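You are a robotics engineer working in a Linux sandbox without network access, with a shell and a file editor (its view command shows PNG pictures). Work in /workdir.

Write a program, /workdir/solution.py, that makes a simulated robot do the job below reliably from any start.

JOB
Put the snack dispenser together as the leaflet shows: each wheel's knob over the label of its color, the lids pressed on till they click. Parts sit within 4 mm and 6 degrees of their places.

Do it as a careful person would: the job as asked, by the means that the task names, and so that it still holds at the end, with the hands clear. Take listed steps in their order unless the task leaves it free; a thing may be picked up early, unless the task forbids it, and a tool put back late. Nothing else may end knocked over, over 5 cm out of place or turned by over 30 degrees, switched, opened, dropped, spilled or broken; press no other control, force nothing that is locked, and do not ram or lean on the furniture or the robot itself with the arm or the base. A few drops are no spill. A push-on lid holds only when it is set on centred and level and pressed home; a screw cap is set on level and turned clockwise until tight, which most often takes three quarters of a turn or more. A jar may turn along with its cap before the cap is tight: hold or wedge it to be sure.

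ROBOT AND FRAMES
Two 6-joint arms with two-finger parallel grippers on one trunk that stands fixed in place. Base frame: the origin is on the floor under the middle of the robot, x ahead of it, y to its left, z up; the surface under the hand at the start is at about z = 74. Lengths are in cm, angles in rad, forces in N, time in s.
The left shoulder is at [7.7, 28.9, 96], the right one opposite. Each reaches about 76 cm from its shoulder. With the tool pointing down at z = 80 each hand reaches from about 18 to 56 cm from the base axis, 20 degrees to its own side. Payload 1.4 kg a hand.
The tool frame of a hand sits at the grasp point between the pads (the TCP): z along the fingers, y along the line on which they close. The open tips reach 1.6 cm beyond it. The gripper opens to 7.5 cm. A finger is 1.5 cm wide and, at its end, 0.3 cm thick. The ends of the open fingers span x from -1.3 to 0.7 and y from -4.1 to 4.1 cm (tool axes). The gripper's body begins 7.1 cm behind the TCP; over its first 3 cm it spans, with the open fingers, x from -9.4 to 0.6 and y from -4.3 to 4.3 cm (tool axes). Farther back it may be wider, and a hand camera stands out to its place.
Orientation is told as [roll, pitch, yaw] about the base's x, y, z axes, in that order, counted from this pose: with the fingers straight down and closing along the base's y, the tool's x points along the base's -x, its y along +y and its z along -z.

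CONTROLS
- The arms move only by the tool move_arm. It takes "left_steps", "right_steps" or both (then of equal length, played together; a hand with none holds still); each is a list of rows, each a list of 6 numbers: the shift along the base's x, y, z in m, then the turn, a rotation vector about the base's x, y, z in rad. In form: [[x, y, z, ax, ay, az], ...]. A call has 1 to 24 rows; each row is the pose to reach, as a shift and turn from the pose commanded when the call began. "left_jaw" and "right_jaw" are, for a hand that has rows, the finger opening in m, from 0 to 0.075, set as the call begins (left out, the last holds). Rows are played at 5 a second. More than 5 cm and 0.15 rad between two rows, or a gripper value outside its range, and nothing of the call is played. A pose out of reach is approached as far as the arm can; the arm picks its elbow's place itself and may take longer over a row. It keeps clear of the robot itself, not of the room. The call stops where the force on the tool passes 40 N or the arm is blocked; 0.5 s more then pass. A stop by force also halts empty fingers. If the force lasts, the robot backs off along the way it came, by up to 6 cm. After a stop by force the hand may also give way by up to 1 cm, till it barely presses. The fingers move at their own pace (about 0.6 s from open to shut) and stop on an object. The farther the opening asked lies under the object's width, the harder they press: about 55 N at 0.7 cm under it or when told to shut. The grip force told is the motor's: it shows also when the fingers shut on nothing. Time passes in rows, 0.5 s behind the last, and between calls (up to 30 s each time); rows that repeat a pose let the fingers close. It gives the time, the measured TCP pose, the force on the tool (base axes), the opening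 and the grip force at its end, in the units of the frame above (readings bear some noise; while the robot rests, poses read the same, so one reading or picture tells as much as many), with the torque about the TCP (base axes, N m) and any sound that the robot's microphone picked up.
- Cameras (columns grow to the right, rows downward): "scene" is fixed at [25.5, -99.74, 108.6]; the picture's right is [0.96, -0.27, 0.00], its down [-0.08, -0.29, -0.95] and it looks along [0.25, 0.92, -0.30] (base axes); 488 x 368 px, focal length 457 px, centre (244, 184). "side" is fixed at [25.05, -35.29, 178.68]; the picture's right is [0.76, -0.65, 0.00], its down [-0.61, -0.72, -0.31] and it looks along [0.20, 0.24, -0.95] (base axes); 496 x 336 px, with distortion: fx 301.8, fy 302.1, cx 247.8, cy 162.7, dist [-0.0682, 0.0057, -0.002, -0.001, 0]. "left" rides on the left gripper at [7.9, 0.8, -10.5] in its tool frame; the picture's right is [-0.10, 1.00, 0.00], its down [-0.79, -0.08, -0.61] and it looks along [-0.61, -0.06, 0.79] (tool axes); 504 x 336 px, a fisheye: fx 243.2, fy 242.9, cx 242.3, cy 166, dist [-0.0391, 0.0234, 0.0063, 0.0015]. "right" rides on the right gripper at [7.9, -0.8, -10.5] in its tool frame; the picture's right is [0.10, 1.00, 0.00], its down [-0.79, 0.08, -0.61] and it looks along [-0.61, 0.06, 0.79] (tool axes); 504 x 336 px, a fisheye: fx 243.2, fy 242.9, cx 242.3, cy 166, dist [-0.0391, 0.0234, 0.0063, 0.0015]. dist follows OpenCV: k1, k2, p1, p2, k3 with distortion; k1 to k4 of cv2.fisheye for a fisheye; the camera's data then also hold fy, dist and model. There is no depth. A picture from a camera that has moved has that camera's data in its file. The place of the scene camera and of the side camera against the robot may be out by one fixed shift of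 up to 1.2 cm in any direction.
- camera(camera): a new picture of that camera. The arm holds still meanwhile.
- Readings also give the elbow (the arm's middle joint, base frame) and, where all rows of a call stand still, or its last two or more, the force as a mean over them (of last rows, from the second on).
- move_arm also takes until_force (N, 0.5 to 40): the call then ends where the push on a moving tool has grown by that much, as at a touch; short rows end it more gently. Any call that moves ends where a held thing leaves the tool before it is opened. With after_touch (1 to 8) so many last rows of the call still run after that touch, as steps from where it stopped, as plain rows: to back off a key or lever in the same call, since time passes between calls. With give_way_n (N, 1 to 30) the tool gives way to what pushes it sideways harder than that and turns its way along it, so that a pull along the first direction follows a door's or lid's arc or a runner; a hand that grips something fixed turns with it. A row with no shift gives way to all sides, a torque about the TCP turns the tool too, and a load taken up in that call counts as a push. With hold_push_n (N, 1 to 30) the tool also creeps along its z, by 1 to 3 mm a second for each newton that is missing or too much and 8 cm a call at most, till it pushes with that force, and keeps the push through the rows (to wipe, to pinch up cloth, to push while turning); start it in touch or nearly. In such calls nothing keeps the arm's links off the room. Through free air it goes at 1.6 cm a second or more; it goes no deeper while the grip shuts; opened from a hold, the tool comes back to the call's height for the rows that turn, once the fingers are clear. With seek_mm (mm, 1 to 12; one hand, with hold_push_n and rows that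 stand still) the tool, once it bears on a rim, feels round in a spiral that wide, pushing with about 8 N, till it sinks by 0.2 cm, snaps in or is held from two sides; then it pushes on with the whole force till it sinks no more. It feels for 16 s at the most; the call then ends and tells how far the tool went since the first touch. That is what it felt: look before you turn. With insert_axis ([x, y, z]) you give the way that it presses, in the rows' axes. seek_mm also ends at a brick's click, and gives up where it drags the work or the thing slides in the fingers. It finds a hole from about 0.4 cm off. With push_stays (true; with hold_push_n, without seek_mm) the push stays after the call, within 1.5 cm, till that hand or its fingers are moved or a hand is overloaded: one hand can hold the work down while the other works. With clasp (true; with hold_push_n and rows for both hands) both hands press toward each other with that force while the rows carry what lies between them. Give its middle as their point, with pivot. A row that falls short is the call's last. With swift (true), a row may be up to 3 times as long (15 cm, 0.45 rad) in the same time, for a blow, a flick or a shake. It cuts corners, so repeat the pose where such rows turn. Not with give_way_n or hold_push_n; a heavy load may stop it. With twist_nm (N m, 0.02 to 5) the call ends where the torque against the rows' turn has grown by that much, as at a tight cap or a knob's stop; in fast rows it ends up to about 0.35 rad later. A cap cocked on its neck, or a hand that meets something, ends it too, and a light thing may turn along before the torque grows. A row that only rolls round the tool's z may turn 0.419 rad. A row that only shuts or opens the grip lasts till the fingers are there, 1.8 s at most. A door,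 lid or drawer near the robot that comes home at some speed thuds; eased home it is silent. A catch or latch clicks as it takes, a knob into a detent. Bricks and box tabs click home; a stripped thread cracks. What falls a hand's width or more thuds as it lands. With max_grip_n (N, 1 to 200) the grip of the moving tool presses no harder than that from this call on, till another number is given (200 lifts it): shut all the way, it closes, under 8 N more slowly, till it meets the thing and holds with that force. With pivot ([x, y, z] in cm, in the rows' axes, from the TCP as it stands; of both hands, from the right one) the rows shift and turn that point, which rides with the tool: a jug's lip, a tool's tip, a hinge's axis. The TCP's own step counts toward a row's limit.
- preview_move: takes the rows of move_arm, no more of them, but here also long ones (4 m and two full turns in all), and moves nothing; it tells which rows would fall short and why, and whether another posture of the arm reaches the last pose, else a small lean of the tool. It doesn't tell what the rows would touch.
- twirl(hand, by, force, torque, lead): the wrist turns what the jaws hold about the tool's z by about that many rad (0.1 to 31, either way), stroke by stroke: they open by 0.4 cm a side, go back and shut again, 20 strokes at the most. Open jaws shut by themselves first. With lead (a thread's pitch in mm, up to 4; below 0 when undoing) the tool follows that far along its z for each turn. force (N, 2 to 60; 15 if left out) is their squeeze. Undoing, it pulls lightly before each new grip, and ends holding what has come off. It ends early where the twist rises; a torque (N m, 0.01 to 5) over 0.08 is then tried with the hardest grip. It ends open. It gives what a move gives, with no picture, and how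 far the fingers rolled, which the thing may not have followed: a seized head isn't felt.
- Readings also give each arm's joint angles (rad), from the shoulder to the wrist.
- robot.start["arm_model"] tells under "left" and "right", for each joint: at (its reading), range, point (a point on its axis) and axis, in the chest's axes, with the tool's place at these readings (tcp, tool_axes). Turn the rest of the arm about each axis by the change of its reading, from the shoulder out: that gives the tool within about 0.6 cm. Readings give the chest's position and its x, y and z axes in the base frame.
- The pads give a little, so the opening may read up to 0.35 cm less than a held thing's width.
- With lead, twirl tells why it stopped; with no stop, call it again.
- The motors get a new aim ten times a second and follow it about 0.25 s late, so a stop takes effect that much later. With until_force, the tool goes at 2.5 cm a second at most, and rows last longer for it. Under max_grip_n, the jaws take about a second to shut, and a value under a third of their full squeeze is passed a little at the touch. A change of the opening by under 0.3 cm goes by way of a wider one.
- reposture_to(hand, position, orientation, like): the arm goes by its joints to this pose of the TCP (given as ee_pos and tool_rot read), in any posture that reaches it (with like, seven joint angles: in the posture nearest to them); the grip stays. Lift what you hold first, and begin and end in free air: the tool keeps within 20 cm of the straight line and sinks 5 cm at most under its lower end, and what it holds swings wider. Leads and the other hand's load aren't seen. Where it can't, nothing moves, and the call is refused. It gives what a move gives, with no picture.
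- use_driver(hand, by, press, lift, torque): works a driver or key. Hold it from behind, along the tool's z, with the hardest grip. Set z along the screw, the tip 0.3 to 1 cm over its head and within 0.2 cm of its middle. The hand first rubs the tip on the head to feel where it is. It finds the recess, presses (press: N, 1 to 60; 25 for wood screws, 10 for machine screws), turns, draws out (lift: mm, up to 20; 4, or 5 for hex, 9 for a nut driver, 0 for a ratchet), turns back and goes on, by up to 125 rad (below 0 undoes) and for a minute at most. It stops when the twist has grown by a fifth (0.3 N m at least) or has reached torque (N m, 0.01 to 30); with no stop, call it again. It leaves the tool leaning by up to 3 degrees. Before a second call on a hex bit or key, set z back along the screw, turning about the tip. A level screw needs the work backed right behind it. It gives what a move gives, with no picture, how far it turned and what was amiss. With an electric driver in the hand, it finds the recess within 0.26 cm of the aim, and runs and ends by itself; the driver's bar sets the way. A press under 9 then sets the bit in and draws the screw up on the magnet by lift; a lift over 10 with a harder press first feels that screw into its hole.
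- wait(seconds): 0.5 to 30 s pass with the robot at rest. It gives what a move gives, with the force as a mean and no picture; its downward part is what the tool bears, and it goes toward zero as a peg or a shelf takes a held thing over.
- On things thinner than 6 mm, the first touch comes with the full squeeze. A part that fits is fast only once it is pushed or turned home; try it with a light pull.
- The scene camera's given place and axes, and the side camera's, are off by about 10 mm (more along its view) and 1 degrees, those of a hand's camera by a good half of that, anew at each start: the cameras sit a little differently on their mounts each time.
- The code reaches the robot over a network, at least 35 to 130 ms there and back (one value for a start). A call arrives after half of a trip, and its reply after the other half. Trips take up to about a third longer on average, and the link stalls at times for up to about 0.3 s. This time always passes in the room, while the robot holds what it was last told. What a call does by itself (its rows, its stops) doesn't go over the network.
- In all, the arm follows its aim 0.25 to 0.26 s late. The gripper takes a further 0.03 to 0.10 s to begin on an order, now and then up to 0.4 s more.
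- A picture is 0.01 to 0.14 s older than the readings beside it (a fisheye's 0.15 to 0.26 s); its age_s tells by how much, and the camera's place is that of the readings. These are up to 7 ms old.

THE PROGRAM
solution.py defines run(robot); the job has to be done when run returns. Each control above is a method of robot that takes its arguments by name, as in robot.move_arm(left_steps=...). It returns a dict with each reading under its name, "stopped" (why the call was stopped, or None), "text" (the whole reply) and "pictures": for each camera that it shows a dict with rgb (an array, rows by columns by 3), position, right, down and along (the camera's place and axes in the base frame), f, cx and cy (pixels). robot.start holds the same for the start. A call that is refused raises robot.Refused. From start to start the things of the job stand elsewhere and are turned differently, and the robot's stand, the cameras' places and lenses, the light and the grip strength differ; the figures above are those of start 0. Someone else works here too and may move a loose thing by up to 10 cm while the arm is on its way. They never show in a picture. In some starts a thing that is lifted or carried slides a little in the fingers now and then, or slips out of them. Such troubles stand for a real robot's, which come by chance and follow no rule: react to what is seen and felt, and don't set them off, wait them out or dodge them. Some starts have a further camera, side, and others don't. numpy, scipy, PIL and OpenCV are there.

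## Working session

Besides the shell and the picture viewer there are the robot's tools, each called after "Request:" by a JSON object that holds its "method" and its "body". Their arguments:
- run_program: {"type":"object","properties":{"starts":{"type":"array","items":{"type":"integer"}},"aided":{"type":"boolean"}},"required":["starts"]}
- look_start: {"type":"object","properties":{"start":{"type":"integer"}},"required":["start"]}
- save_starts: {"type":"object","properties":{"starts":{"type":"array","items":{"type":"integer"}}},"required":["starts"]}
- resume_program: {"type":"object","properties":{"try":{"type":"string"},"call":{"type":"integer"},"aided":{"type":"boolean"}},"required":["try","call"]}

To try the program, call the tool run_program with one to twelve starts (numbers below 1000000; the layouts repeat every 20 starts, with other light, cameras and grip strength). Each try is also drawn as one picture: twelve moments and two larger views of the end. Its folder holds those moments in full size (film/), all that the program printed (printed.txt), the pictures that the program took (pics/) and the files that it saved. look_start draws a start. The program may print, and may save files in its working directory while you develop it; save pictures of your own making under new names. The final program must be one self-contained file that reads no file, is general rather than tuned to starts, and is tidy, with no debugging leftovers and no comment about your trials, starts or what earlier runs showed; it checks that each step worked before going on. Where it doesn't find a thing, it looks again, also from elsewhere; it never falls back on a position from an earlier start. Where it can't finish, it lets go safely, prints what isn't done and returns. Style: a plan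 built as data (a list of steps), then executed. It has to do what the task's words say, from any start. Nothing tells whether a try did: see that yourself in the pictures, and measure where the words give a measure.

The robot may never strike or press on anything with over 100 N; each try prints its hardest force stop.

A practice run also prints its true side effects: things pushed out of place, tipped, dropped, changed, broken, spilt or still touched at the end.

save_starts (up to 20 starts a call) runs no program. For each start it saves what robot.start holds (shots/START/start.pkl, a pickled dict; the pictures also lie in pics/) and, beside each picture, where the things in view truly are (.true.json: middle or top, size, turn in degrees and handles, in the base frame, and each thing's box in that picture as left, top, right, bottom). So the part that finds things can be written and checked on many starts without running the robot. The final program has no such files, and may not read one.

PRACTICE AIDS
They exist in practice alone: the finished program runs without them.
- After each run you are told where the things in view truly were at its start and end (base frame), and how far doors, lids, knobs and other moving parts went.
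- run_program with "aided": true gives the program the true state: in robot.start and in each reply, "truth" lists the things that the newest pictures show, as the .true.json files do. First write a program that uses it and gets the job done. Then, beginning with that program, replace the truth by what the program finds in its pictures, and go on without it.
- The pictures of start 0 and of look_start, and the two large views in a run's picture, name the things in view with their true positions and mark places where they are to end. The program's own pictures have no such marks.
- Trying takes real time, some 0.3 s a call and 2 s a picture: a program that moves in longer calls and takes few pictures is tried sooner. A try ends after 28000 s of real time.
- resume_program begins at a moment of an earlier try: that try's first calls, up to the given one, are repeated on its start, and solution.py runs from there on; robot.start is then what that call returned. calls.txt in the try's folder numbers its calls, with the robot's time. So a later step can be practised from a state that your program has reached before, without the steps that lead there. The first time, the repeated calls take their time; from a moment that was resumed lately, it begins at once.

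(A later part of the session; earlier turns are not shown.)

View /workdir/v/scene.png

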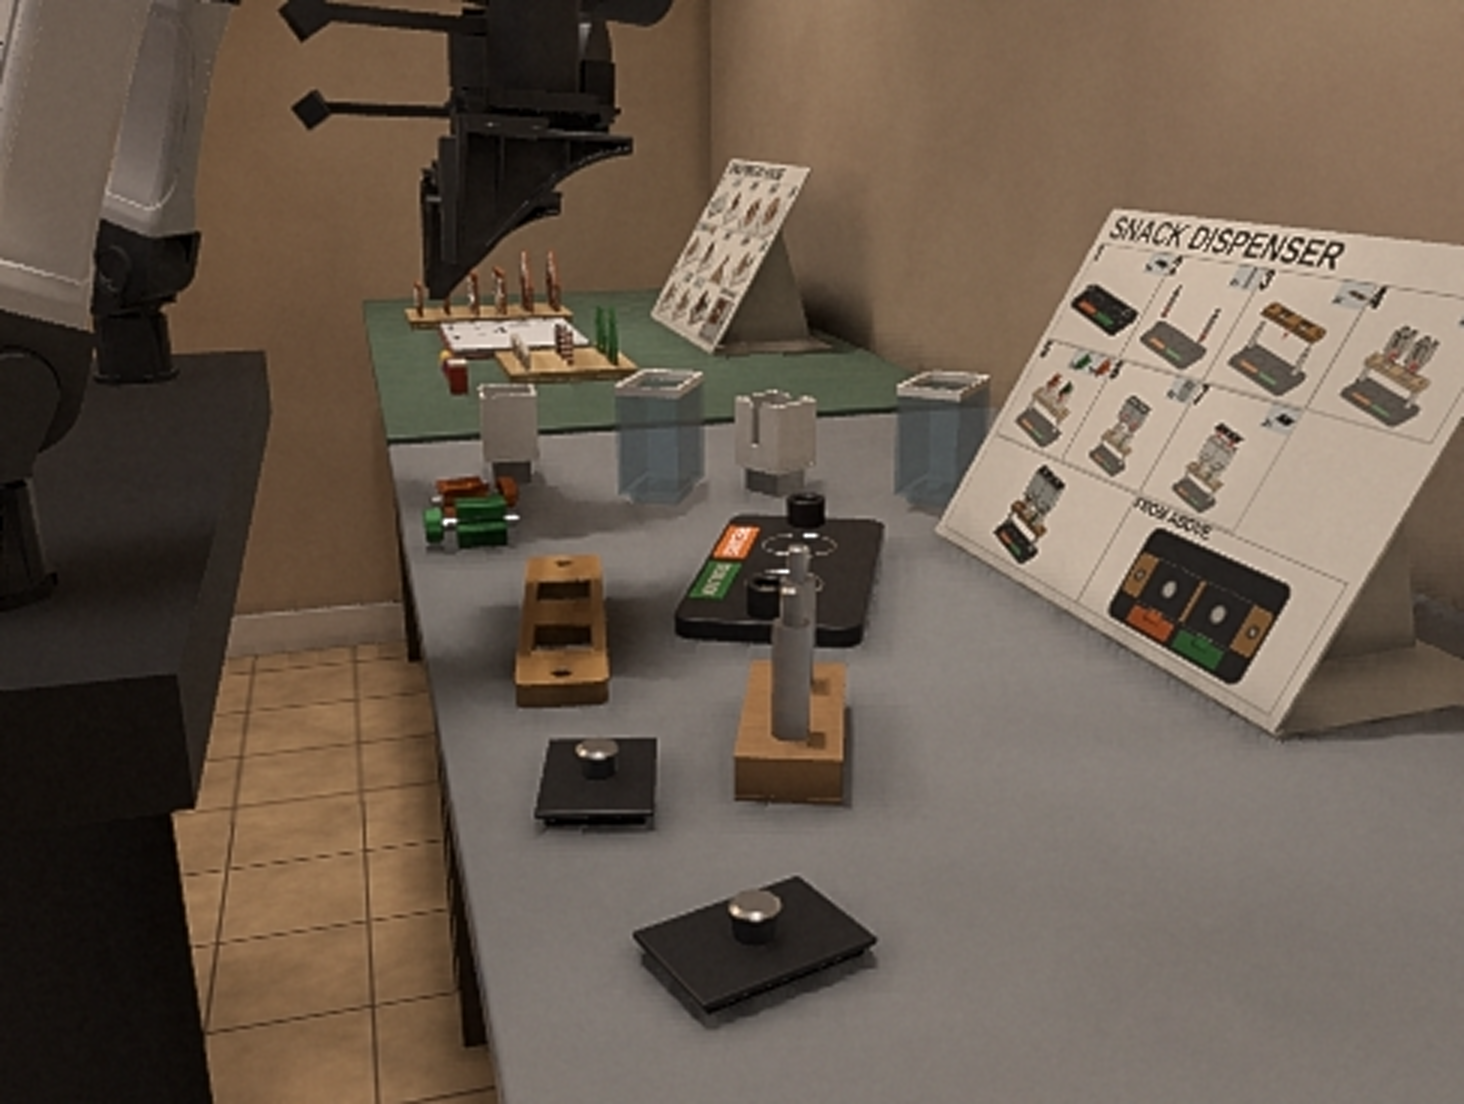

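View /workdir/v/left.png

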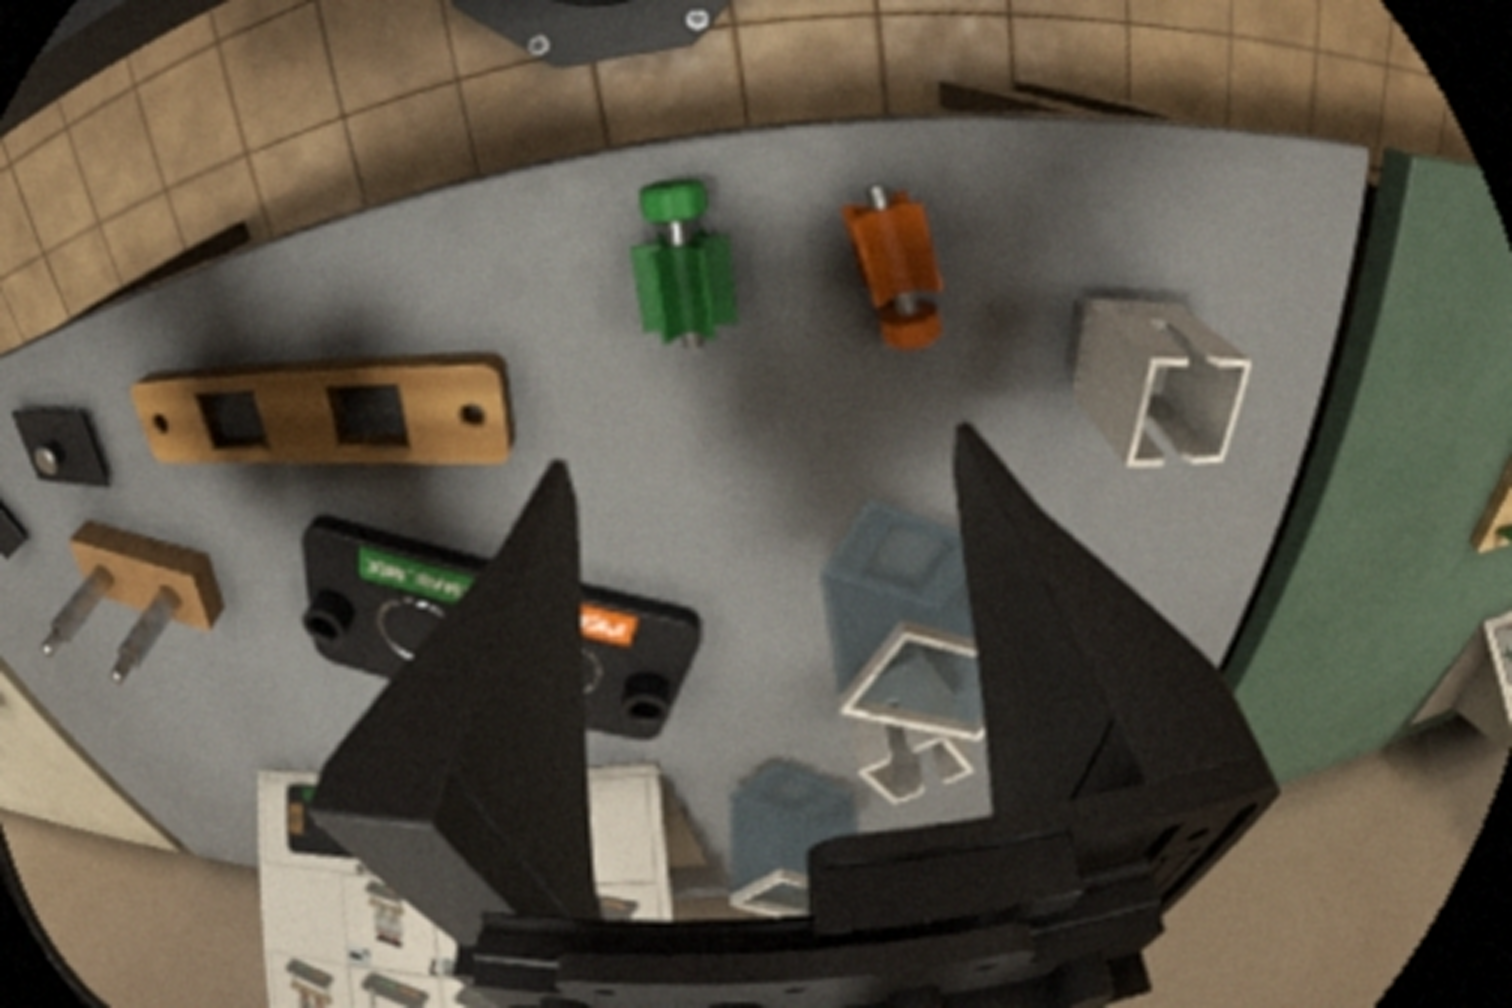

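```bash
cd /workdir; cat > lay.py <<'E'
import json,glob
for s in range(20):
    T={}
    for f in glob.glob(f'shots/{s}/pics/*.true.json'):
        for e in json.load(open(f))['things']:
            T[(e['name'],tuple(e['centre']))]=e
    print('---',s,[f.split('_')[-1][:-4] for f in glob.glob(f'shots/{s}/pics/*.png')])
    for k in sorted(T): 
        e=T[k]; print('  %-22s'%e['name'],e['centre'],e['size'],e['yaw'],e['tilt'],e['foot_top_z'],{a:b for a,b in e.items() if a not in('name','centre','size','yaw','tilt','foot_top_z','box')} or '')
E
python3 lay.py
```

```text
--- 0 ['scene', 'left', 'right', 'side']
  bridge board           [37.0, -12.7, 74.8] [25.0, 5.6, 1.6] -99.0 0 [74.0, 75.6] 
  canister lid           [35.1, -36.3, 75.3] [8.6, 6.0, 2.7] 77.0 0 [74.0, 76.7] 
  canister lid           [38.7, -52.8, 75.3] [8.6, 6.0, 2.7] -164.0 0 [74.0, 76.7] 
  chute                  [38.7, 30.7, 78.4] [5.6, 5.2, 8.8] 86.0 0 [74.0, 82.8] 
  chute                  [62.2, 19.2, 78.4] [5.6, 5.2, 8.8] -62.0 0 [74.0, 82.8] 
  clear canister         [51.3, 19.4, 79.6] [8.4, 5.8, 11.2] 60.0 0 [74.0, 85.2] 
  clear canister         [75.5, 11.2, 79.6] [8.4, 5.8, 11.2] 46.0 0 [74.0, 85.2] 
  dispenser foot         [55.1, -7.0, 75.9] [26.0, 13.0, 3.8] -115.0 0 [74.0, 77.8] 
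  green paddle wheel     [32.9, 9.6, 75.9] [4.2, 7.5, 3.8] -92.0 0 [74.0, 77.8] 
  orange paddle wheel    [33.9, 18.9, 75.6] [3.2, 7.5, 3.2] 101.0 0 [74.0, 77.2] 
  packing block          [46.5, -34.2, 75.3] [13.0, 5.6, 2.6] -111.0 0 [74.0, 76.6] 
  steel leg              [45.3, -37.5, 79.6] [2.0, 2.0, 10.5] -111.0 0 [74.4, 84.9] 
  steel leg              [47.8, -31.0, 79.6] [2.0, 2.0, 10.5] -111.0 0 [74.4, 84.9] 
--- 1 ['scene', 'left', 'right', 'side']
  bridge board           [34.7, -15.4, 74.8] [25.0, 5.6, 1.6] 102.0 0 [74.0, 75.6] 
  canister lid           [33.0, -40.9, 75.3] [8.6, 6.0, 2.7] 71.0 0 [74.0, 76.7] 
  canister lid           [52.9, -35.9, 75.3] [8.6, 6.0, 2.7] -35.0 0 [74.0, 76.7] 
  chute                  [50.2, 9.5, 78.4] [5.6, 5.2, 8.8] 176.0 0 [74.0, 82.8] 
  chute                  [55.2, 23.6, 78.4] [5.6, 5.2, 8.8] 55.0 0 [74.0, 82.8] 
  clear canister         [42.2, 24.6, 79.6] [8.4, 5.8, 11.2] 170.0 0 [74.0, 85.2] 
  clear canister         [64.6, -9.2, 79.6] [8.4, 5.8, 11.2] 82.0 0 [74.0, 85.2] 
  dispenser foot         [52.0, -14.1, 75.9] [26.0, 13.0, 3.8] -86.0 0 [74.0, 77.8] 
  green paddle wheel     [59.4, 5.1, 75.9] [4.2, 7.5, 3.8] 36.0 0 [74.0, 77.8] 
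  orange paddle wheel    [40.1, 11.4, 75.6] [3.2, 7.5, 3.2] -101.0 0 [74.0, 77.2] 
  packing block          [42.3, -37.9, 75.3] [13.0, 5.6, 2.6] -87.0 0 [74.0, 76.6] 
  steel leg              [42.1, -34.4, 79.6] [2.0, 2.0, 10.5] -87.0 0 [74.4, 84.9] 
  steel leg              [42.5, -41.4, 79.6] [2.0, 2.0, 10.5] -87.0 0 [74.4, 84.9] 
--- 2 ['scene', 'left', 'right', 'side']
  bridge board           [29.1, -10.8, 74.8] [25.0, 5.6, 1.6] -95.0 0 [74.0, 75.6] 
  canister lid           [29.4, -30.1, 75.3] [8.6, 6.0, 2.7] -11.0 0 [74.0, 76.7] 
  canister lid           [36.2, -54.6, 75.3] [8.6, 6.0, 2.7] 105.0 0 [74.0, 76.7] 
  chute                  [44.4, 23.6, 78.4] [5.6, 5.2, 8.8] 159.0 0 [74.0, 82.8] 
  chute                  [71.0, 21.3, 78.4] [5.6, 5.2, 8.8] 0.0 0 [74.0, 82.8] 
  clear canister         [57.4, 32.2, 79.6] [8.4, 5.8, 11.2] -104.0 0 [74.0, 85.2] 
  clear canister         [60.3, 9.3, 79.6] [8.4, 5.8, 11.2] 145.0 0 [74.0, 85.2] 
  dispenser foot         [52.8, -9.5, 75.9] [26.0, 13.0, 3.8] -150.0 0 [74.0, 77.8] 
  green paddle wheel     [28.0, 13.9, 75.9] [4.2, 7.5, 3.8] 15.0 0 [74.0, 77.8] 
  orange paddle wheel    [36.4, 13.3, 75.6] [3.2, 7.5, 3.2] -87.0 0 [74.0, 77.2] 
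  packing block          [47.6, -32.9, 75.3] [13.0, 5.6, 2.6] -72.0 0 [74.0, 76.6] 
  steel leg              [46.5, -29.6, 79.6] [2.0, 2.0, 10.5] -72.0 0 [74.4, 84.9] 
  steel leg              [48.7, -36.2, 79.6] [2.0, 2.0, 10.5] -72.0 0 [74.4, 84.9] 
--- 3 ['scene', 'left', 'right', 'side']
  bridge board           [28.4, -9.5, 74.8] [25.0, 5.6, 1.6] -110.0 0 [74.0, 75.6] 
  canister lid           [31.8, -29.0, 75.3] [8.6, 6.0, 2.7] 176.0 0 [74.0, 76.7] 
  canister lid           [37.8, -40.8, 75.3] [8.6, 6.0, 2.7] 74.0 0 [74.0, 76.7] 
  chute                  [23.7, 33.5, 78.4] [5.6, 5.2, 8.8] 22.0 0 [74.0, 82.8] 
  chute                  [43.1, 36.6, 78.4] [5.6, 5.2, 8.8] 174.0 0 [74.0, 82.8] 
  clear canister         [51.0, 26.4, 79.6] [8.4, 5.8, 11.2] 1.0 0 [74.0, 85.2] 
  clear canister         [61.8, 39.5, 79.6] [8.4, 5.8, 11.2] -18.0 0 [74.0, 85.2] 
  dispenser foot         [53.8, 3.4, 75.9] [26.0, 13.0, 3.8] -98.0 0 [74.0, 77.8] 
  green paddle wheel     [35.2, 19.0, 75.9] [4.2, 7.5, 3.8] 176.0 0 [74.0, 77.8] 
  leaflet                [75.9, -4.9, 87.3] [42.0, 19.3, 26.5] -86.0 0 [74.0, 100.5] 
  orange paddle wheel    [39.5, 45.2, 75.6] [3.2, 7.5, 3.2] 132.0 0 [74.0, 77.2] 
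  packing block          [49.5, -22.2, 75.3] [13.0, 5.6, 2.6] -62.0 0 [74.0, 76.6] 
  steel leg              [47.9, -19.1, 79.6] [2.0, 2.0, 10.5] -62.0 0 [74.4, 84.9] 
  steel leg              [51.2, -25.3, 79.6] [2.0, 2.0, 10.5] -62.0 0 [74.4, 84.9] 
--- 4 ['scene', 'left', 'right', 'side']
  bridge board           [26.5, -4.4, 74.8] [25.0, 5.6, 1.6] 78.0 0 [74.0, 75.6] 
  canister lid           [27.9, -29.4, 75.3] [8.6, 6.0, 2.7] -124.0 0 [74.0, 76.7] 
  canister lid           [40.1, -26.2, 75.3] [8.6, 6.0, 2.7] 41.0 0 [74.0, 76.7] 
  chute                  [25.6, 22.1, 78.4] [5.6, 5.2, 8.8] -85.0 0 [74.0, 82.8] 
  chute                  [36.6, 17.6, 78.4] [5.6, 5.2, 8.8] -115.0 0 [74.0, 82.8] 
  clear canister         [47.0, 23.2, 79.6] [8.4, 5.8, 11.2] -46.0 0 [74.0, 85.2] 
  clear canister         [58.7, 55.8, 79.6] [8.4, 5.8, 11.2] 4.0 0 [74.0, 85.2] 
  dispenser foot         [49.5, 5.0, 75.9] [26.0, 13.0, 3.8] 180.0 0 [74.0, 77.8] 
  green paddle wheel     [59.4, 24.5, 75.9] [4.2, 7.5, 3.8] 8.0 0 [74.0, 77.8] 
  orange paddle wheel    [37.6, 43.5, 75.6] [3.2, 7.5, 3.2] 0.0 0 [74.0, 77.2] 
  packing block          [45.9, -9.9, 75.3] [13.0, 5.6, 2.6] -91.0 0 [74.0, 76.6] 
  steel leg              [45.8, -13.4, 79.6] [2.0, 2.0, 10.5] -91.0 0 [74.4, 84.9] 
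  steel leg              [46.0, -6.4, 79.6] [2.0, 2.0, 10.5] -91.0 0 [74.4, 84.9] 
--- 5 ['scene', 'left', 'right', 'side']
  bridge board           [32.3, -5.9, 74.8] [25.0, 5.6, 1.6] -93.0 0 [74.0, 75.6] 
  canister lid           [35.6, -26.1, 75.3] [8.6, 6.0, 2.7] 43.0 0 [74.0, 76.7] 
  canister lid           [38.6, -42.7, 75.3] [8.6, 6.0, 2.7] 23.0 0 [74.0, 76.7] 
  chute                  [34.6, 38.8, 78.4] [5.6, 5.2, 8.8] -166.0 0 [74.0, 82.8] 
  chute                  [55.7, 25.6, 78.4] [5.6, 5.2, 8.8] 147.0 0 [74.0, 82.8] 
  clear canister         [43.8, 29.7, 79.6] [8.4, 5.8, 11.2] 112.0 0 [74.0, 85.2] 
  clear canister         [66.9, 32.5, 79.6] [8.4, 5.8, 11.2] 11.0 0 [74.0, 85.2] 
  dispenser foot         [46.0, -1.0, 75.9] [26.0, 13.0, 3.8] -87.0 0 [74.0, 77.8] 
  green paddle wheel     [31.5, 13.4, 75.9] [4.2, 7.5, 3.8] 126.0 0 [74.0, 77.8] 
  orange paddle wheel    [61.6, 15.1, 75.6] [3.2, 7.5, 3.2] 139.0 0 [74.0, 77.2] 
  packing block          [50.6, -23.7, 75.3] [13.0, 5.6, 2.6] -61.0 0 [74.0, 76.6] 
  steel leg              [48.9, -20.6, 79.6] [2.0, 2.0, 10.5] -61.0 0 [74.4, 84.9] 
  steel leg              [52.3, -26.7, 79.6] [2.0, 2.0, 10.5] -61.0 0 [74.4, 84.9] 
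--- 6 ['scene', 'left', 'right', 'side']
  bridge board           [38.6, -7.2, 74.8] [25.0, 5.6, 1.6] -91.0 0 [74.0, 75.6] 
  candy chimney          [42.5, 81.5, 76.0] [3.2, 2.2, 4.1] -90.0 0 [74.0, 78.1] 
  canister lid           [54.9, -47.6, 75.3] [8.6, 6.0, 2.7] -86.0 0 [74.0, 76.7] 
  canister lid           [56.6, -30.0, 75.3] [8.6, 6.0, 2.7] -142.0 0 [74.0, 76.7] 
  chute                  [41.2, 34.5, 78.4] [5.6, 5.2, 8.8] 50.0 0 [74.0, 82.8] 
  chute                  [44.4, 24.2, 78.4] [5.6, 5.2, 8.8] 52.0 0 [74.0, 82.8] 
  clear canister         [57.6, 29.8, 79.6] [8.4, 5.8, 11.2] 59.0 0 [74.0, 85.2] 
  clear canister         [69.5, 13.4, 79.6] [8.4, 5.8, 11.2] -161.0 0 [74.0, 85.2] 
  dispenser foot         [58.9, -8.6, 75.9] [26.0, 13.0, 3.8] 155.0 0 [74.0, 77.8] 
  green paddle wheel     [49.8, 16.4, 75.9] [4.2, 7.5, 3.8] 86.0 0 [74.0, 77.8] 
  orange paddle wheel    [73.2, 29.0, 75.6] [3.2, 7.5, 3.2] -169.0 0 [74.0, 77.2] 
  packing block          [45.1, -30.8, 75.3] [13.0, 5.6, 2.6] -97.0 0 [74.0, 76.6] 
  steel leg              [44.6, -34.3, 79.6] [2.0, 2.0, 10.5] -97.0 0 [74.4, 84.9] 
  steel leg              [45.5, -27.3, 79.6] [2.0, 2.0, 10.5] -97.0 0 [74.4, 84.9] 
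--- 7 ['scene', 'left', 'right', 'side']
  bridge board           [30.5, -14.1, 74.8] [25.0, 5.6, 1.6] -86.0 0 [74.0, 75.6] 
  canister lid           [30.2, -38.8, 75.3] [8.6, 6.0, 2.7] -157.0 0 [74.0, 76.7] 
  canister lid           [56.2, -18.2, 75.3] [8.6, 6.0, 2.7] -77.0 0 [74.0, 76.7] 
  chute                  [28.8, 22.8, 78.4] [5.6, 5.2, 8.8] 149.0 0 [74.0, 82.8] 
  chute                  [48.8, 29.6, 78.4] [5.6, 5.2, 8.8] 73.0 0 [74.0, 82.8] 
  clear canister         [42.8, 15.3, 79.6] [8.4, 5.8, 11.2] 66.0 0 [74.0, 85.2] 
  clear canister         [61.6, 28.0, 79.6] [8.4, 5.8, 11.2] 107.0 0 [74.0, 85.2] 
  dispenser foot         [53.1, -1.6, 75.9] [26.0, 13.0, 3.8] -177.0 0 [74.0, 77.8] 
  green paddle wheel     [31.3, 35.8, 75.9] [4.2, 7.5, 3.8] -119.0 0 [74.0, 77.8] 
  orange paddle wheel    [53.5, 14.2, 75.6] [3.2, 7.5, 3.2] -12.0 0 [74.0, 77.2] 
  packing block          [41.7, -32.5, 75.3] [13.0, 5.6, 2.6] -99.0 0 [74.0, 76.6] 
  steel leg              [41.1, -36.0, 79.6] [2.0, 2.0, 10.5] -99.0 0 [74.4, 84.9] 
  steel leg              [42.2, -29.1, 79.6] [2.0, 2.0, 10.5] -99.0 0 [74.4, 84.9] 
--- 8 ['scene', 'left', 'right', 'side']
  bridge board           [33.1, -11.8, 74.8] [25.0, 5.6, 1.6] 95.0 0 [74.0, 75.6] 
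  canister lid           [51.9, -44.2, 75.3] [8.6, 6.0, 2.7] 71.0 0 [74.0, 76.7] 
  canister lid           [60.2, -27.7, 75.3] [8.6, 6.0, 2.7] -24.0 0 [74.0, 76.7] 
  chute                  [32.2, 36.6, 78.4] [5.6, 5.2, 8.8] 0.0 0 [74.0, 82.8] 
  chute                  [50.8, 23.9, 78.4] [5.6, 5.2, 8.8] 118.0 0 [74.0, 82.8] 
  clear canister         [43.7, 37.1, 79.6] [8.4, 5.8, 11.2] -7.0 0 [74.0, 85.2] 
  clear canister         [66.5, 22.7, 79.6] [8.4, 5.8, 11.2] 155.0 0 [74.0, 85.2] 
  dispenser foot         [55.7, 3.2, 75.9] [26.0, 13.0, 3.8] -165.0 0 [74.0, 77.8] 
  green paddle wheel     [41.5, 17.7, 75.9] [4.2, 7.5, 3.8] 79.0 0 [74.0, 77.8] 
  orange paddle wheel    [70.0, 32.3, 75.6] [3.2, 7.5, 3.2] 92.0 0 [74.0, 77.2] 
  packing block          [45.5, -23.3, 75.3] [13.0, 5.6, 2.6] -118.0 0 [74.0, 76.6] 
  steel leg              [43.9, -26.4, 79.6] [2.0, 2.0, 10.5] -118.0 0 [74.4, 84.9] 
  steel leg              [47.1, -20.2, 79.6] [2.0, 2.0, 10.5] -118.0 0 [74.4, 84.9] 
--- 9 ['scene', 'left', 'right', 'side']
  bridge board           [36.5, 2.7, 74.8] [25.0, 5.6, 1.6] 70.0 0 [74.0, 75.6] 
  canister lid           [38.6, -19.9, 75.3] [8.6, 6.0, 2.7] -69.0 0 [74.0, 76.7] 
  canister lid           [39.7, -32.5, 75.3] [8.6, 6.0, 2.7] 114.0 0 [74.0, 76.7] 
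  chute                  [46.6, 49.9, 78.4] [5.6, 5.2, 8.8] -175.0 0 [74.0, 82.8] 
  chute                  [52.0, 28.6, 78.4] [5.6, 5.2, 8.8] -154.0 0 [74.0, 82.8] 
  clear canister         [66.2, 31.1, 79.6] [8.4, 5.8, 11.2] 88.0 0 [74.0, 85.2] 
  clear canister         [67.1, 13.8, 79.6] [8.4, 5.8, 11.2] 128.0 0 [74.0, 85.2] 
  dispenser foot         [52.0, 8.5, 75.9] [26.0, 13.0, 3.8] -91.0 0 [74.0, 77.8] 
  green paddle wheel     [41.0, 38.8, 75.9] [4.2, 7.5, 3.8] -177.0 0 [74.0, 77.8] 
  orange paddle wheel    [50.9, 39.9, 75.6] [3.2, 7.5, 3.2] 172.0 0 [74.0, 77.2] 
  packing block          [55.7, -13.8, 75.3] [13.0, 5.6, 2.6] -63.0 0 [74.0, 76.6] 
  steel leg              [54.1, -10.7, 79.6] [2.0, 2.0, 10.5] -63.0 0 [74.4, 84.9] 
  steel leg              [57.3, -16.9, 79.6] [2.0, 2.0, 10.5] -63.0 0 [74.4, 84.9] 
--- 10 ['scene', 'left', 'right', 'side']
  bridge board           [29.7, 4.8, 74.8] [25.0, 5.6, 1.6] -96.0 0 [74.0, 75.6] 
  canister lid           [33.2, -26.2, 75.3] [8.6, 6.0, 2.7] 16.0 0 [74.0, 76.7] 
  canister lid           [45.0, -44.2, 75.3] [8.6, 6.0, 2.7] -153.0 0 [74.0, 76.7] 
  chute                  [33.6, 42.0, 78.4] [5.6, 5.2, 8.8] 13.0 0 [74.0, 82.8] 
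  chute                  [45.7, 22.1, 78.4] [5.6, 5.2, 8.8] -119.0 0 [74.0, 82.8] 
  clear canister         [56.5, 17.7, 79.6] [8.4, 5.8, 11.2] 114.0 0 [74.0, 85.2] 
  clear canister         [57.9, 35.7, 79.6] [8.4, 5.8, 11.2] 54.0 0 [74.0, 85.2] 
  dispenser foot         [49.9, 0.6, 75.9] [26.0, 13.0, 3.8] -164.0 0 [74.0, 77.8] 
  green paddle wheel     [37.7, 29.1, 75.9] [4.2, 7.5, 3.8] -4.0 0 [74.0, 77.8] 
  orange paddle wheel    [26.7, 24.1, 75.6] [3.2, 7.5, 3.2] -64.0 0 [74.0, 77.2] 
  packing block          [45.8, -22.3, 75.3] [13.0, 5.6, 2.6] -78.0 0 [74.0, 76.6] 
  steel leg              [45.1, -18.9, 79.6] [2.0, 2.0, 10.5] -78.0 0 [74.4, 84.9] 
  steel leg              [46.6, -25.8, 79.6] [2.0, 2.0, 10.5] -78.0 0 [74.4, 84.9] 
--- 11 ['scene', 'left', 'right', 'side']
  bridge board           [31.8, -3.8, 74.8] [25.0, 5.6, 1.6] -91.0 0 [74.0, 75.6] 
  candy chimney          [32.5, 81.5, 76.0] [3.2, 2.2, 4.1] -90.0 0 [74.0, 78.1] 
  canister lid           [33.5, -44.0, 75.3] [8.6, 6.0, 2.7] -170.0 0 [74.0, 76.7] 
  canister lid           [39.3, -30.2, 75.3] [8.6, 6.0, 2.7] 162.0 0 [74.0, 76.7] 
  chute                  [59.5, 0.3, 78.4] [5.6, 5.2, 8.8] -147.0 0 [74.0, 82.8] 
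  chute                  [67.0, 30.5, 78.4] [5.6, 5.2, 8.8] 72.0 0 [74.0, 82.8] 
  clear canister         [35.3, 33.0, 79.6] [8.4, 5.8, 11.2] -96.0 0 [74.0, 85.2] 
  clear canister         [61.6, 10.9, 79.6] [8.4, 5.8, 11.2] -86.0 0 [74.0, 85.2] 
  dispenser foot         [50.0, -12.2, 75.9] [26.0, 13.0, 3.8] -1.0 0 [74.0, 77.8] 
  green paddle wheel     [43.0, 16.1, 75.9] [4.2, 7.5, 3.8] -85.0 0 [74.0, 77.8] 
  orange paddle wheel    [51.6, 28.4, 75.6] [3.2, 7.5, 3.2] -176.0 0 [74.0, 77.2] 
  packing block          [55.6, -32.7, 75.3] [13.0, 5.6, 2.6] -78.0 0 [74.0, 76.6] 
  steel leg              [54.9, -29.3, 79.6] [2.0, 2.0, 10.5] -78.0 0 [74.4, 84.9] 
  steel leg              [56.4, -36.2, 79.6] [2.0, 2.0, 10.5] -78.0 0 [74.4, 84.9] 
--- 12 ['scene', 'left', 'right', 'side']
  bridge board           [31.9, -0.4, 74.8] [25.0, 5.6, 1.6] -103.0 0 [74.0, 75.6] 
  canister lid           [35.4, -36.1, 75.3] [8.6, 6.0, 2.7] -170.0 0 [74.0, 76.7] 
  canister lid           [40.0, -21.8, 75.3] [8.6, 6.0, 2.7] -2.0 0 [74.0, 76.7] 
  chute                  [30.8, 21.4, 78.4] [5.6, 5.2, 8.8] -160.0 0 [74.0, 82.8] 
  chute                  [40.9, 43.6, 78.4] [5.6, 5.2, 8.8] 84.0 0 [74.0, 82.8] 
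  clear canister         [45.5, 29.6, 79.6] [8.4, 5.8, 11.2] -92.0 0 [74.0, 85.2] 
  clear canister         [63.1, 33.9, 79.6] [8.4, 5.8, 11.2] -37.0 0 [74.0, 85.2] 
  dispenser foot         [47.3, -3.2, 75.9] [26.0, 13.0, 3.8] -85.0 0 [74.0, 77.8] 
  green paddle wheel     [62.0, -5.1, 75.9] [4.2, 7.5, 3.8] -89.0 0 [74.0, 77.8] 
  orange paddle wheel    [63.8, 20.8, 75.6] [3.2, 7.5, 3.2] 27.0 0 [74.0, 77.2] 
  packing block          [53.6, -26.0, 75.3] [13.0, 5.6, 2.6] -72.0 0 [74.0, 76.6] 
  steel leg              [52.5, -22.7, 79.6] [2.0, 2.0, 10.5] -72.0 0 [74.4, 84.9] 
  steel leg              [54.6, -29.4, 79.6] [2.0, 2.0, 10.5] -72.0 0 [74.4, 84.9] 
--- 13 ['scene', 'left', 'right', 'side']
  bridge board           [29.8, -3.6, 74.8] [25.0, 5.6, 1.6] -95.0 0 [74.0, 75.6] 
  canister lid           [34.7, -42.8, 75.3] [8.6, 6.0, 2.7] 34.0 0 [74.0, 76.7] 
  canister lid           [36.7, -31.4, 75.3] [8.6, 6.0, 2.7] -81.0 0 [74.0, 76.7] 
  chute                  [42.7, 40.9, 78.4] [5.6, 5.2, 8.8] -141.0 0 [74.0, 82.8] 
  chute                  [61.4, 31.5, 78.4] [5.6, 5.2, 8.8] 96.0 0 [74.0, 82.8] 
  clear canister         [48.3, 8.4, 79.6] [8.4, 5.8, 11.2] -59.0 0 [74.0, 85.2] 
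  clear canister         [61.1, 17.1, 79.6] [8.4, 5.8, 11.2] -129.0 0 [74.0, 85.2] 
  dispenser foot         [52.6, -6.8, 75.9] [26.0, 13.0, 3.8] -5.0 0 [74.0, 77.8] 
  green paddle wheel     [36.5, 21.5, 75.9] [4.2, 7.5, 3.8] 150.0 0 [74.0, 77.8] 
  orange paddle wheel    [31.9, 35.3, 75.6] [3.2, 7.5, 3.2] 144.0 0 [74.0, 77.2] 
  packing block          [46.1, -25.9, 75.3] [13.0, 5.6, 2.6] -100.0 0 [74.0, 76.6] 
  steel leg              [45.5, -29.3, 79.6] [2.0, 2.0, 10.5] -100.0 0 [74.4, 84.9] 
  steel leg              [46.8, -22.4, 79.6] [2.0, 2.0, 10.5] -100.0 0 [74.4, 84.9] 
--- 14 ['scene', 'left', 'right', 'side']
  bridge board           [24.2, -15.0, 74.8] [25.0, 5.6, 1.6] -98.0 0 [74.0, 75.6] 
  canister lid           [29.3, -35.3, 75.3] [8.6, 6.0, 2.7] 143.0 0 [74.0, 76.7] 
  canister lid           [37.2, -48.0, 75.3] [8.6, 6.0, 2.7] -77.0 0 [74.0, 76.7] 
  chute                  [29.0, 30.8, 78.4] [5.6, 5.2, 8.8] 160.0 0 [74.0, 82.8] 
  chute                  [42.1, 13.2, 78.4] [5.6, 5.2, 8.8] -133.0 0 [74.0, 82.8] 
  clear canister         [52.9, 11.5, 79.6] [8.4, 5.8, 11.2] -71.0 0 [74.0, 85.2] 
  clear canister         [62.8, 33.0, 79.6] [8.4, 5.8, 11.2] -47.0 0 [74.0, 85.2] 
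  dispenser foot         [45.6, -9.4, 75.9] [26.0, 13.0, 3.8] -34.0 0 [74.0, 77.8] 
  green paddle wheel     [31.0, 21.3, 75.9] [4.2, 7.5, 3.8] -133.0 0 [74.0, 77.8] 
  orange paddle wheel    [50.5, 30.0, 75.6] [3.2, 7.5, 3.2] -90.0 0 [74.0, 77.2] 
  packing block          [52.7, -33.0, 75.3] [13.0, 5.6, 2.6] -86.0 0 [74.0, 76.6] 
  steel leg              [52.5, -29.5, 79.6] [2.0, 2.0, 10.5] -86.0 0 [74.4, 84.9] 
  steel leg              [52.9, -36.4, 79.6] [2.0, 2.0, 10.5] -86.0 0 [74.4, 84.9] 
--- 15 ['scene', 'left', 'right', 'side']
  bridge board           [29.5, -6.3, 74.8] [25.0, 5.6, 1.6] -101.0 0 [74.0, 75.6] 
  canister lid           [33.4, -28.6, 75.3] [8.6, 6.0, 2.7] -58.0 0 [74.0, 76.7] 
  canister lid           [56.4, -21.9, 75.3] [8.6, 6.0, 2.7] 73.0 0 [74.0, 76.7] 
  chute                  [34.0, 18.7, 78.4] [5.6, 5.2, 8.8] -37.0 0 [74.0, 82.8] 
  chute                  [47.7, 19.5, 78.4] [5.6, 5.2, 8.8] 146.0 0 [74.0, 82.8] 
  clear canister         [58.8, 3.8, 79.6] [8.4, 5.8, 11.2] -165.0 0 [74.0, 85.2] 
  clear canister         [72.3, 28.1, 79.6] [8.4, 5.8, 11.2] 103.0 0 [74.0, 85.2] 
  dispenser foot         [44.3, -1.2, 75.9] [26.0, 13.0, 3.8] 83.0 0 [74.0, 77.8] 
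  green paddle wheel     [44.6, 30.5, 75.9] [4.2, 7.5, 3.8] -85.0 0 [74.0, 77.8] 
  orange paddle wheel    [50.5, 41.4, 75.6] [3.2, 7.5, 3.2] -84.0 0 [74.0, 77.2] 
  packing block          [44.0, -26.0, 75.3] [13.0, 5.6, 2.6] -90.0 0 [74.0, 76.6] 
  steel leg              [44.0, -29.5, 79.6] [2.0, 2.0, 10.5] -90.0 0 [74.4, 84.9] 
  steel leg              [44.0, -22.5, 79.6] [2.0, 2.0, 10.5] -90.0 0 [74.4, 84.9] 
--- 16 ['scene', 'left', 'right', 'side']
  bridge board           [29.3, 9.7, 74.8] [25.0, 5.6, 1.6] 92.0 0 [74.0, 75.6] 
  canister lid           [32.2, -10.8, 75.3] [8.6, 6.0, 2.7] -62.0 0 [74.0, 76.7] 
  canister lid           [35.0, -41.5, 75.3] [8.6, 6.0, 2.7] -14.0 0 [74.0, 76.7] 
  chute                  [45.4, 28.7, 78.4] [5.6, 5.2, 8.8] 84.0 0 [74.0, 82.8] 
  chute                  [50.3, 12.3, 78.4] [5.6, 5.2, 8.8] -103.0 0 [74.0, 82.8] 
  clear canister         [62.5, 16.8, 79.6] [8.4, 5.8, 11.2] -60.0 0 [74.0, 85.2] 
  clear canister         [74.5, 16.9, 79.6] [8.4, 5.8, 11.2] -12.0 0 [74.0, 85.2] 
  dispenser foot         [53.6, -4.3, 75.9] [26.0, 13.0, 3.8] -7.0 0 [74.0, 77.8] 
  green paddle wheel     [49.2, 37.6, 75.9] [4.2, 7.5, 3.8] -133.0 0 [74.0, 77.8] 
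  orange paddle wheel    [34.9, 29.1, 75.6] [3.2, 7.5, 3.2] 118.0 0 [74.0, 77.2] 
  packing block          [38.7, -26.6, 75.3] [13.0, 5.6, 2.6] -94.0 0 [74.0, 76.6] 
  steel leg              [38.5, -30.1, 79.6] [2.0, 2.0, 10.5] -94.0 0 [74.4, 84.9] 
  steel leg              [38.9, -23.1, 79.6] [2.0, 2.0, 10.5] -94.0 0 [74.4, 84.9] 
--- 17 ['scene', 'left', 'right', 'side']
  bridge board           [30.5, -5.7, 74.8] [25.0, 5.6, 1.6] -105.0 0 [74.0, 75.6] 
  canister lid           [32.6, -29.8, 75.3] [8.6, 6.0, 2.7] 109.0 0 [74.0, 76.7] 
  canister lid           [49.7, -52.9, 75.3] [8.6, 6.0, 2.7] -168.0 0 [74.0, 76.7] 
  chute                  [42.7, 30.7, 78.4] [5.6, 5.2, 8.8] -47.0 0 [74.0, 82.8] 
  chute                  [61.3, -12.9, 78.4] [5.6, 5.2, 8.8] -163.0 0 [74.0, 82.8] 
  clear canister         [47.3, 15.4, 79.6] [8.4, 5.8, 11.2] 33.0 0 [74.0, 85.2] 
  clear canister         [67.6, 28.9, 79.6] [8.4, 5.8, 11.2] 69.0 0 [74.0, 85.2] 
  dispenser foot         [46.7, -8.8, 75.9] [26.0, 13.0, 3.8] -80.0 0 [74.0, 77.8] 
  green paddle wheel     [32.5, 12.6, 75.9] [4.2, 7.5, 3.8] 112.0 0 [74.0, 77.8] 
  orange paddle wheel    [28.3, 24.9, 75.6] [3.2, 7.5, 3.2] -9.0 0 [74.0, 77.2] 
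  packing block          [49.0, -32.0, 75.3] [13.0, 5.6, 2.6] -87.0 0 [74.0, 76.6] 
  steel leg              [48.8, -28.5, 79.6] [2.0, 2.0, 10.5] -87.0 0 [74.4, 84.9] 
  steel leg              [49.2, -35.5, 79.6] [2.0, 2.0, 10.5] -87.0 0 [74.4, 84.9] 
--- 18 ['scene', 'left', 'right', 'side']
  bridge board           [37.7, 2.6, 74.8] [25.0, 5.6, 1.6] -90.0 0 [74.0, 75.6] 
  candy chimney          [37.5, 91.5, 76.0] [3.2, 2.2, 4.1] -90.0 0 [74.0, 78.1] 
  canister lid           [53.5, -34.0, 75.3] [8.6, 6.0, 2.7] -142.0 0 [74.0, 76.7] 
  canister lid           [59.4, -20.0, 75.3] [8.6, 6.0, 2.7] -172.0 0 [74.0, 76.7] 
  chute                  [49.1, 31.2, 78.4] [5.6, 5.2, 8.8] -162.0 0 [74.0, 82.8] 
  chute                  [52.7, 20.9, 78.4] [5.6, 5.2, 8.8] -162.0 0 [74.0, 82.8] 
  clear canister         [51.5, 48.6, 79.6] [8.4, 5.8, 11.2] -33.0 0 [74.0, 85.2] 
  clear canister         [60.6, 31.2, 79.6] [8.4, 5.8, 11.2] -159.0 0 [74.0, 85.2] 
  dispenser foot         [54.1, 1.7, 75.9] [26.0, 13.0, 3.8] -91.0 0 [74.0, 77.8] 
  green paddle wheel     [41.5, 23.4, 75.9] [4.2, 7.5, 3.8] -4.0 0 [74.0, 77.8] 
  orange paddle wheel    [34.6, 36.3, 75.6] [3.2, 7.5, 3.2] -6.0 0 [74.0, 77.2] 
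  packing block          [46.7, -19.8, 75.3] [13.0, 5.6, 2.6] -86.0 0 [74.0, 76.6] 
  steel leg              [46.5, -16.4, 79.6] [2.0, 2.0, 10.5] -86.0 0 [74.4, 84.9] 
  steel leg              [47.0, -23.3, 79.6] [2.0, 2.0, 10.5] -86.0 0 [74.4, 84.9] 
--- 19 ['scene', 'left', 'right', 'side']
  bridge board           [38.0, 2.7, 74.8] [25.0, 5.6, 1.6] -81.0 0 [74.0, 75.6] 
  canister lid           [35.2, -21.3, 75.3] [8.6, 6.0, 2.7] -125.0 0 [74.0, 76.7] 
  canister lid           [39.2, -42.0, 75.3] [8.6, 6.0, 2.7] -158.0 0 [74.0, 76.7] 
  chute                  [30.8, 40.6, 78.4] [5.6, 5.2, 8.8] 150.0 0 [74.0, 82.8] 
  chute                  [37.8, 29.7, 78.4] [5.6, 5.2, 8.8] 2.0 0 [74.0, 82.8] 
  clear canister         [50.1, 35.8, 79.6] [8.4, 5.8, 11.2] 10.0 0 [74.0, 85.2] 
  clear canister         [53.2, 24.7, 79.6] [8.4, 5.8, 11.2] 74.0 0 [74.0, 85.2] 
  dispenser foot         [53.0, 3.8, 75.9] [26.0, 13.0, 3.8] -89.0 0 [74.0, 77.8] 
  green paddle wheel     [29.2, 26.0, 75.9] [4.2, 7.5, 3.8] 140.0 0 [74.0, 77.8] 
  orange paddle wheel    [41.2, 50.0, 75.6] [3.2, 7.5, 3.2] -34.0 0 [74.0, 77.2] 
  packing block          [54.9, -24.7, 75.3] [13.0, 5.6, 2.6] -98.0 0 [74.0, 76.6] 
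  steel leg              [54.4, -28.2, 79.6] [2.0, 2.0, 10.5] -98.0 0 [74.4, 84.9] 
  steel leg              [55.4, -21.2, 79.6] [2.0, 2.0, 10.5] -98.0 0 [74.4, 84.9] 
```

```bash
cd /workdir; python3 -c "
import cv2,numpy as np
for c in ['scene','side']:
  for part in range(2):
    ims=[]
    for s in range(part*10,part*10+10):
        im=cv2.imread(f'shots/{s}/pics/000_{c}.png')
        if im is None: im=np.zeros((368,496,3),np.uint8)
        o=np.zeros((368,496,3),np.uint8); o[:im.shape[0],:im.shape[1]]=im[:368,:496]
        cv2.putText(o,str(s),(5,25),0,1,(0,255,255),2); ims.append(o)
    ims+= [np.zeros_like(ims[0])]*2
    cv2.imwrite(f'v/all_{c}{part}.png',np.vstack([np.hstack(ims[i*4:i*4+4]) for i in range(3)]))
"
```

```text
(no output)
```

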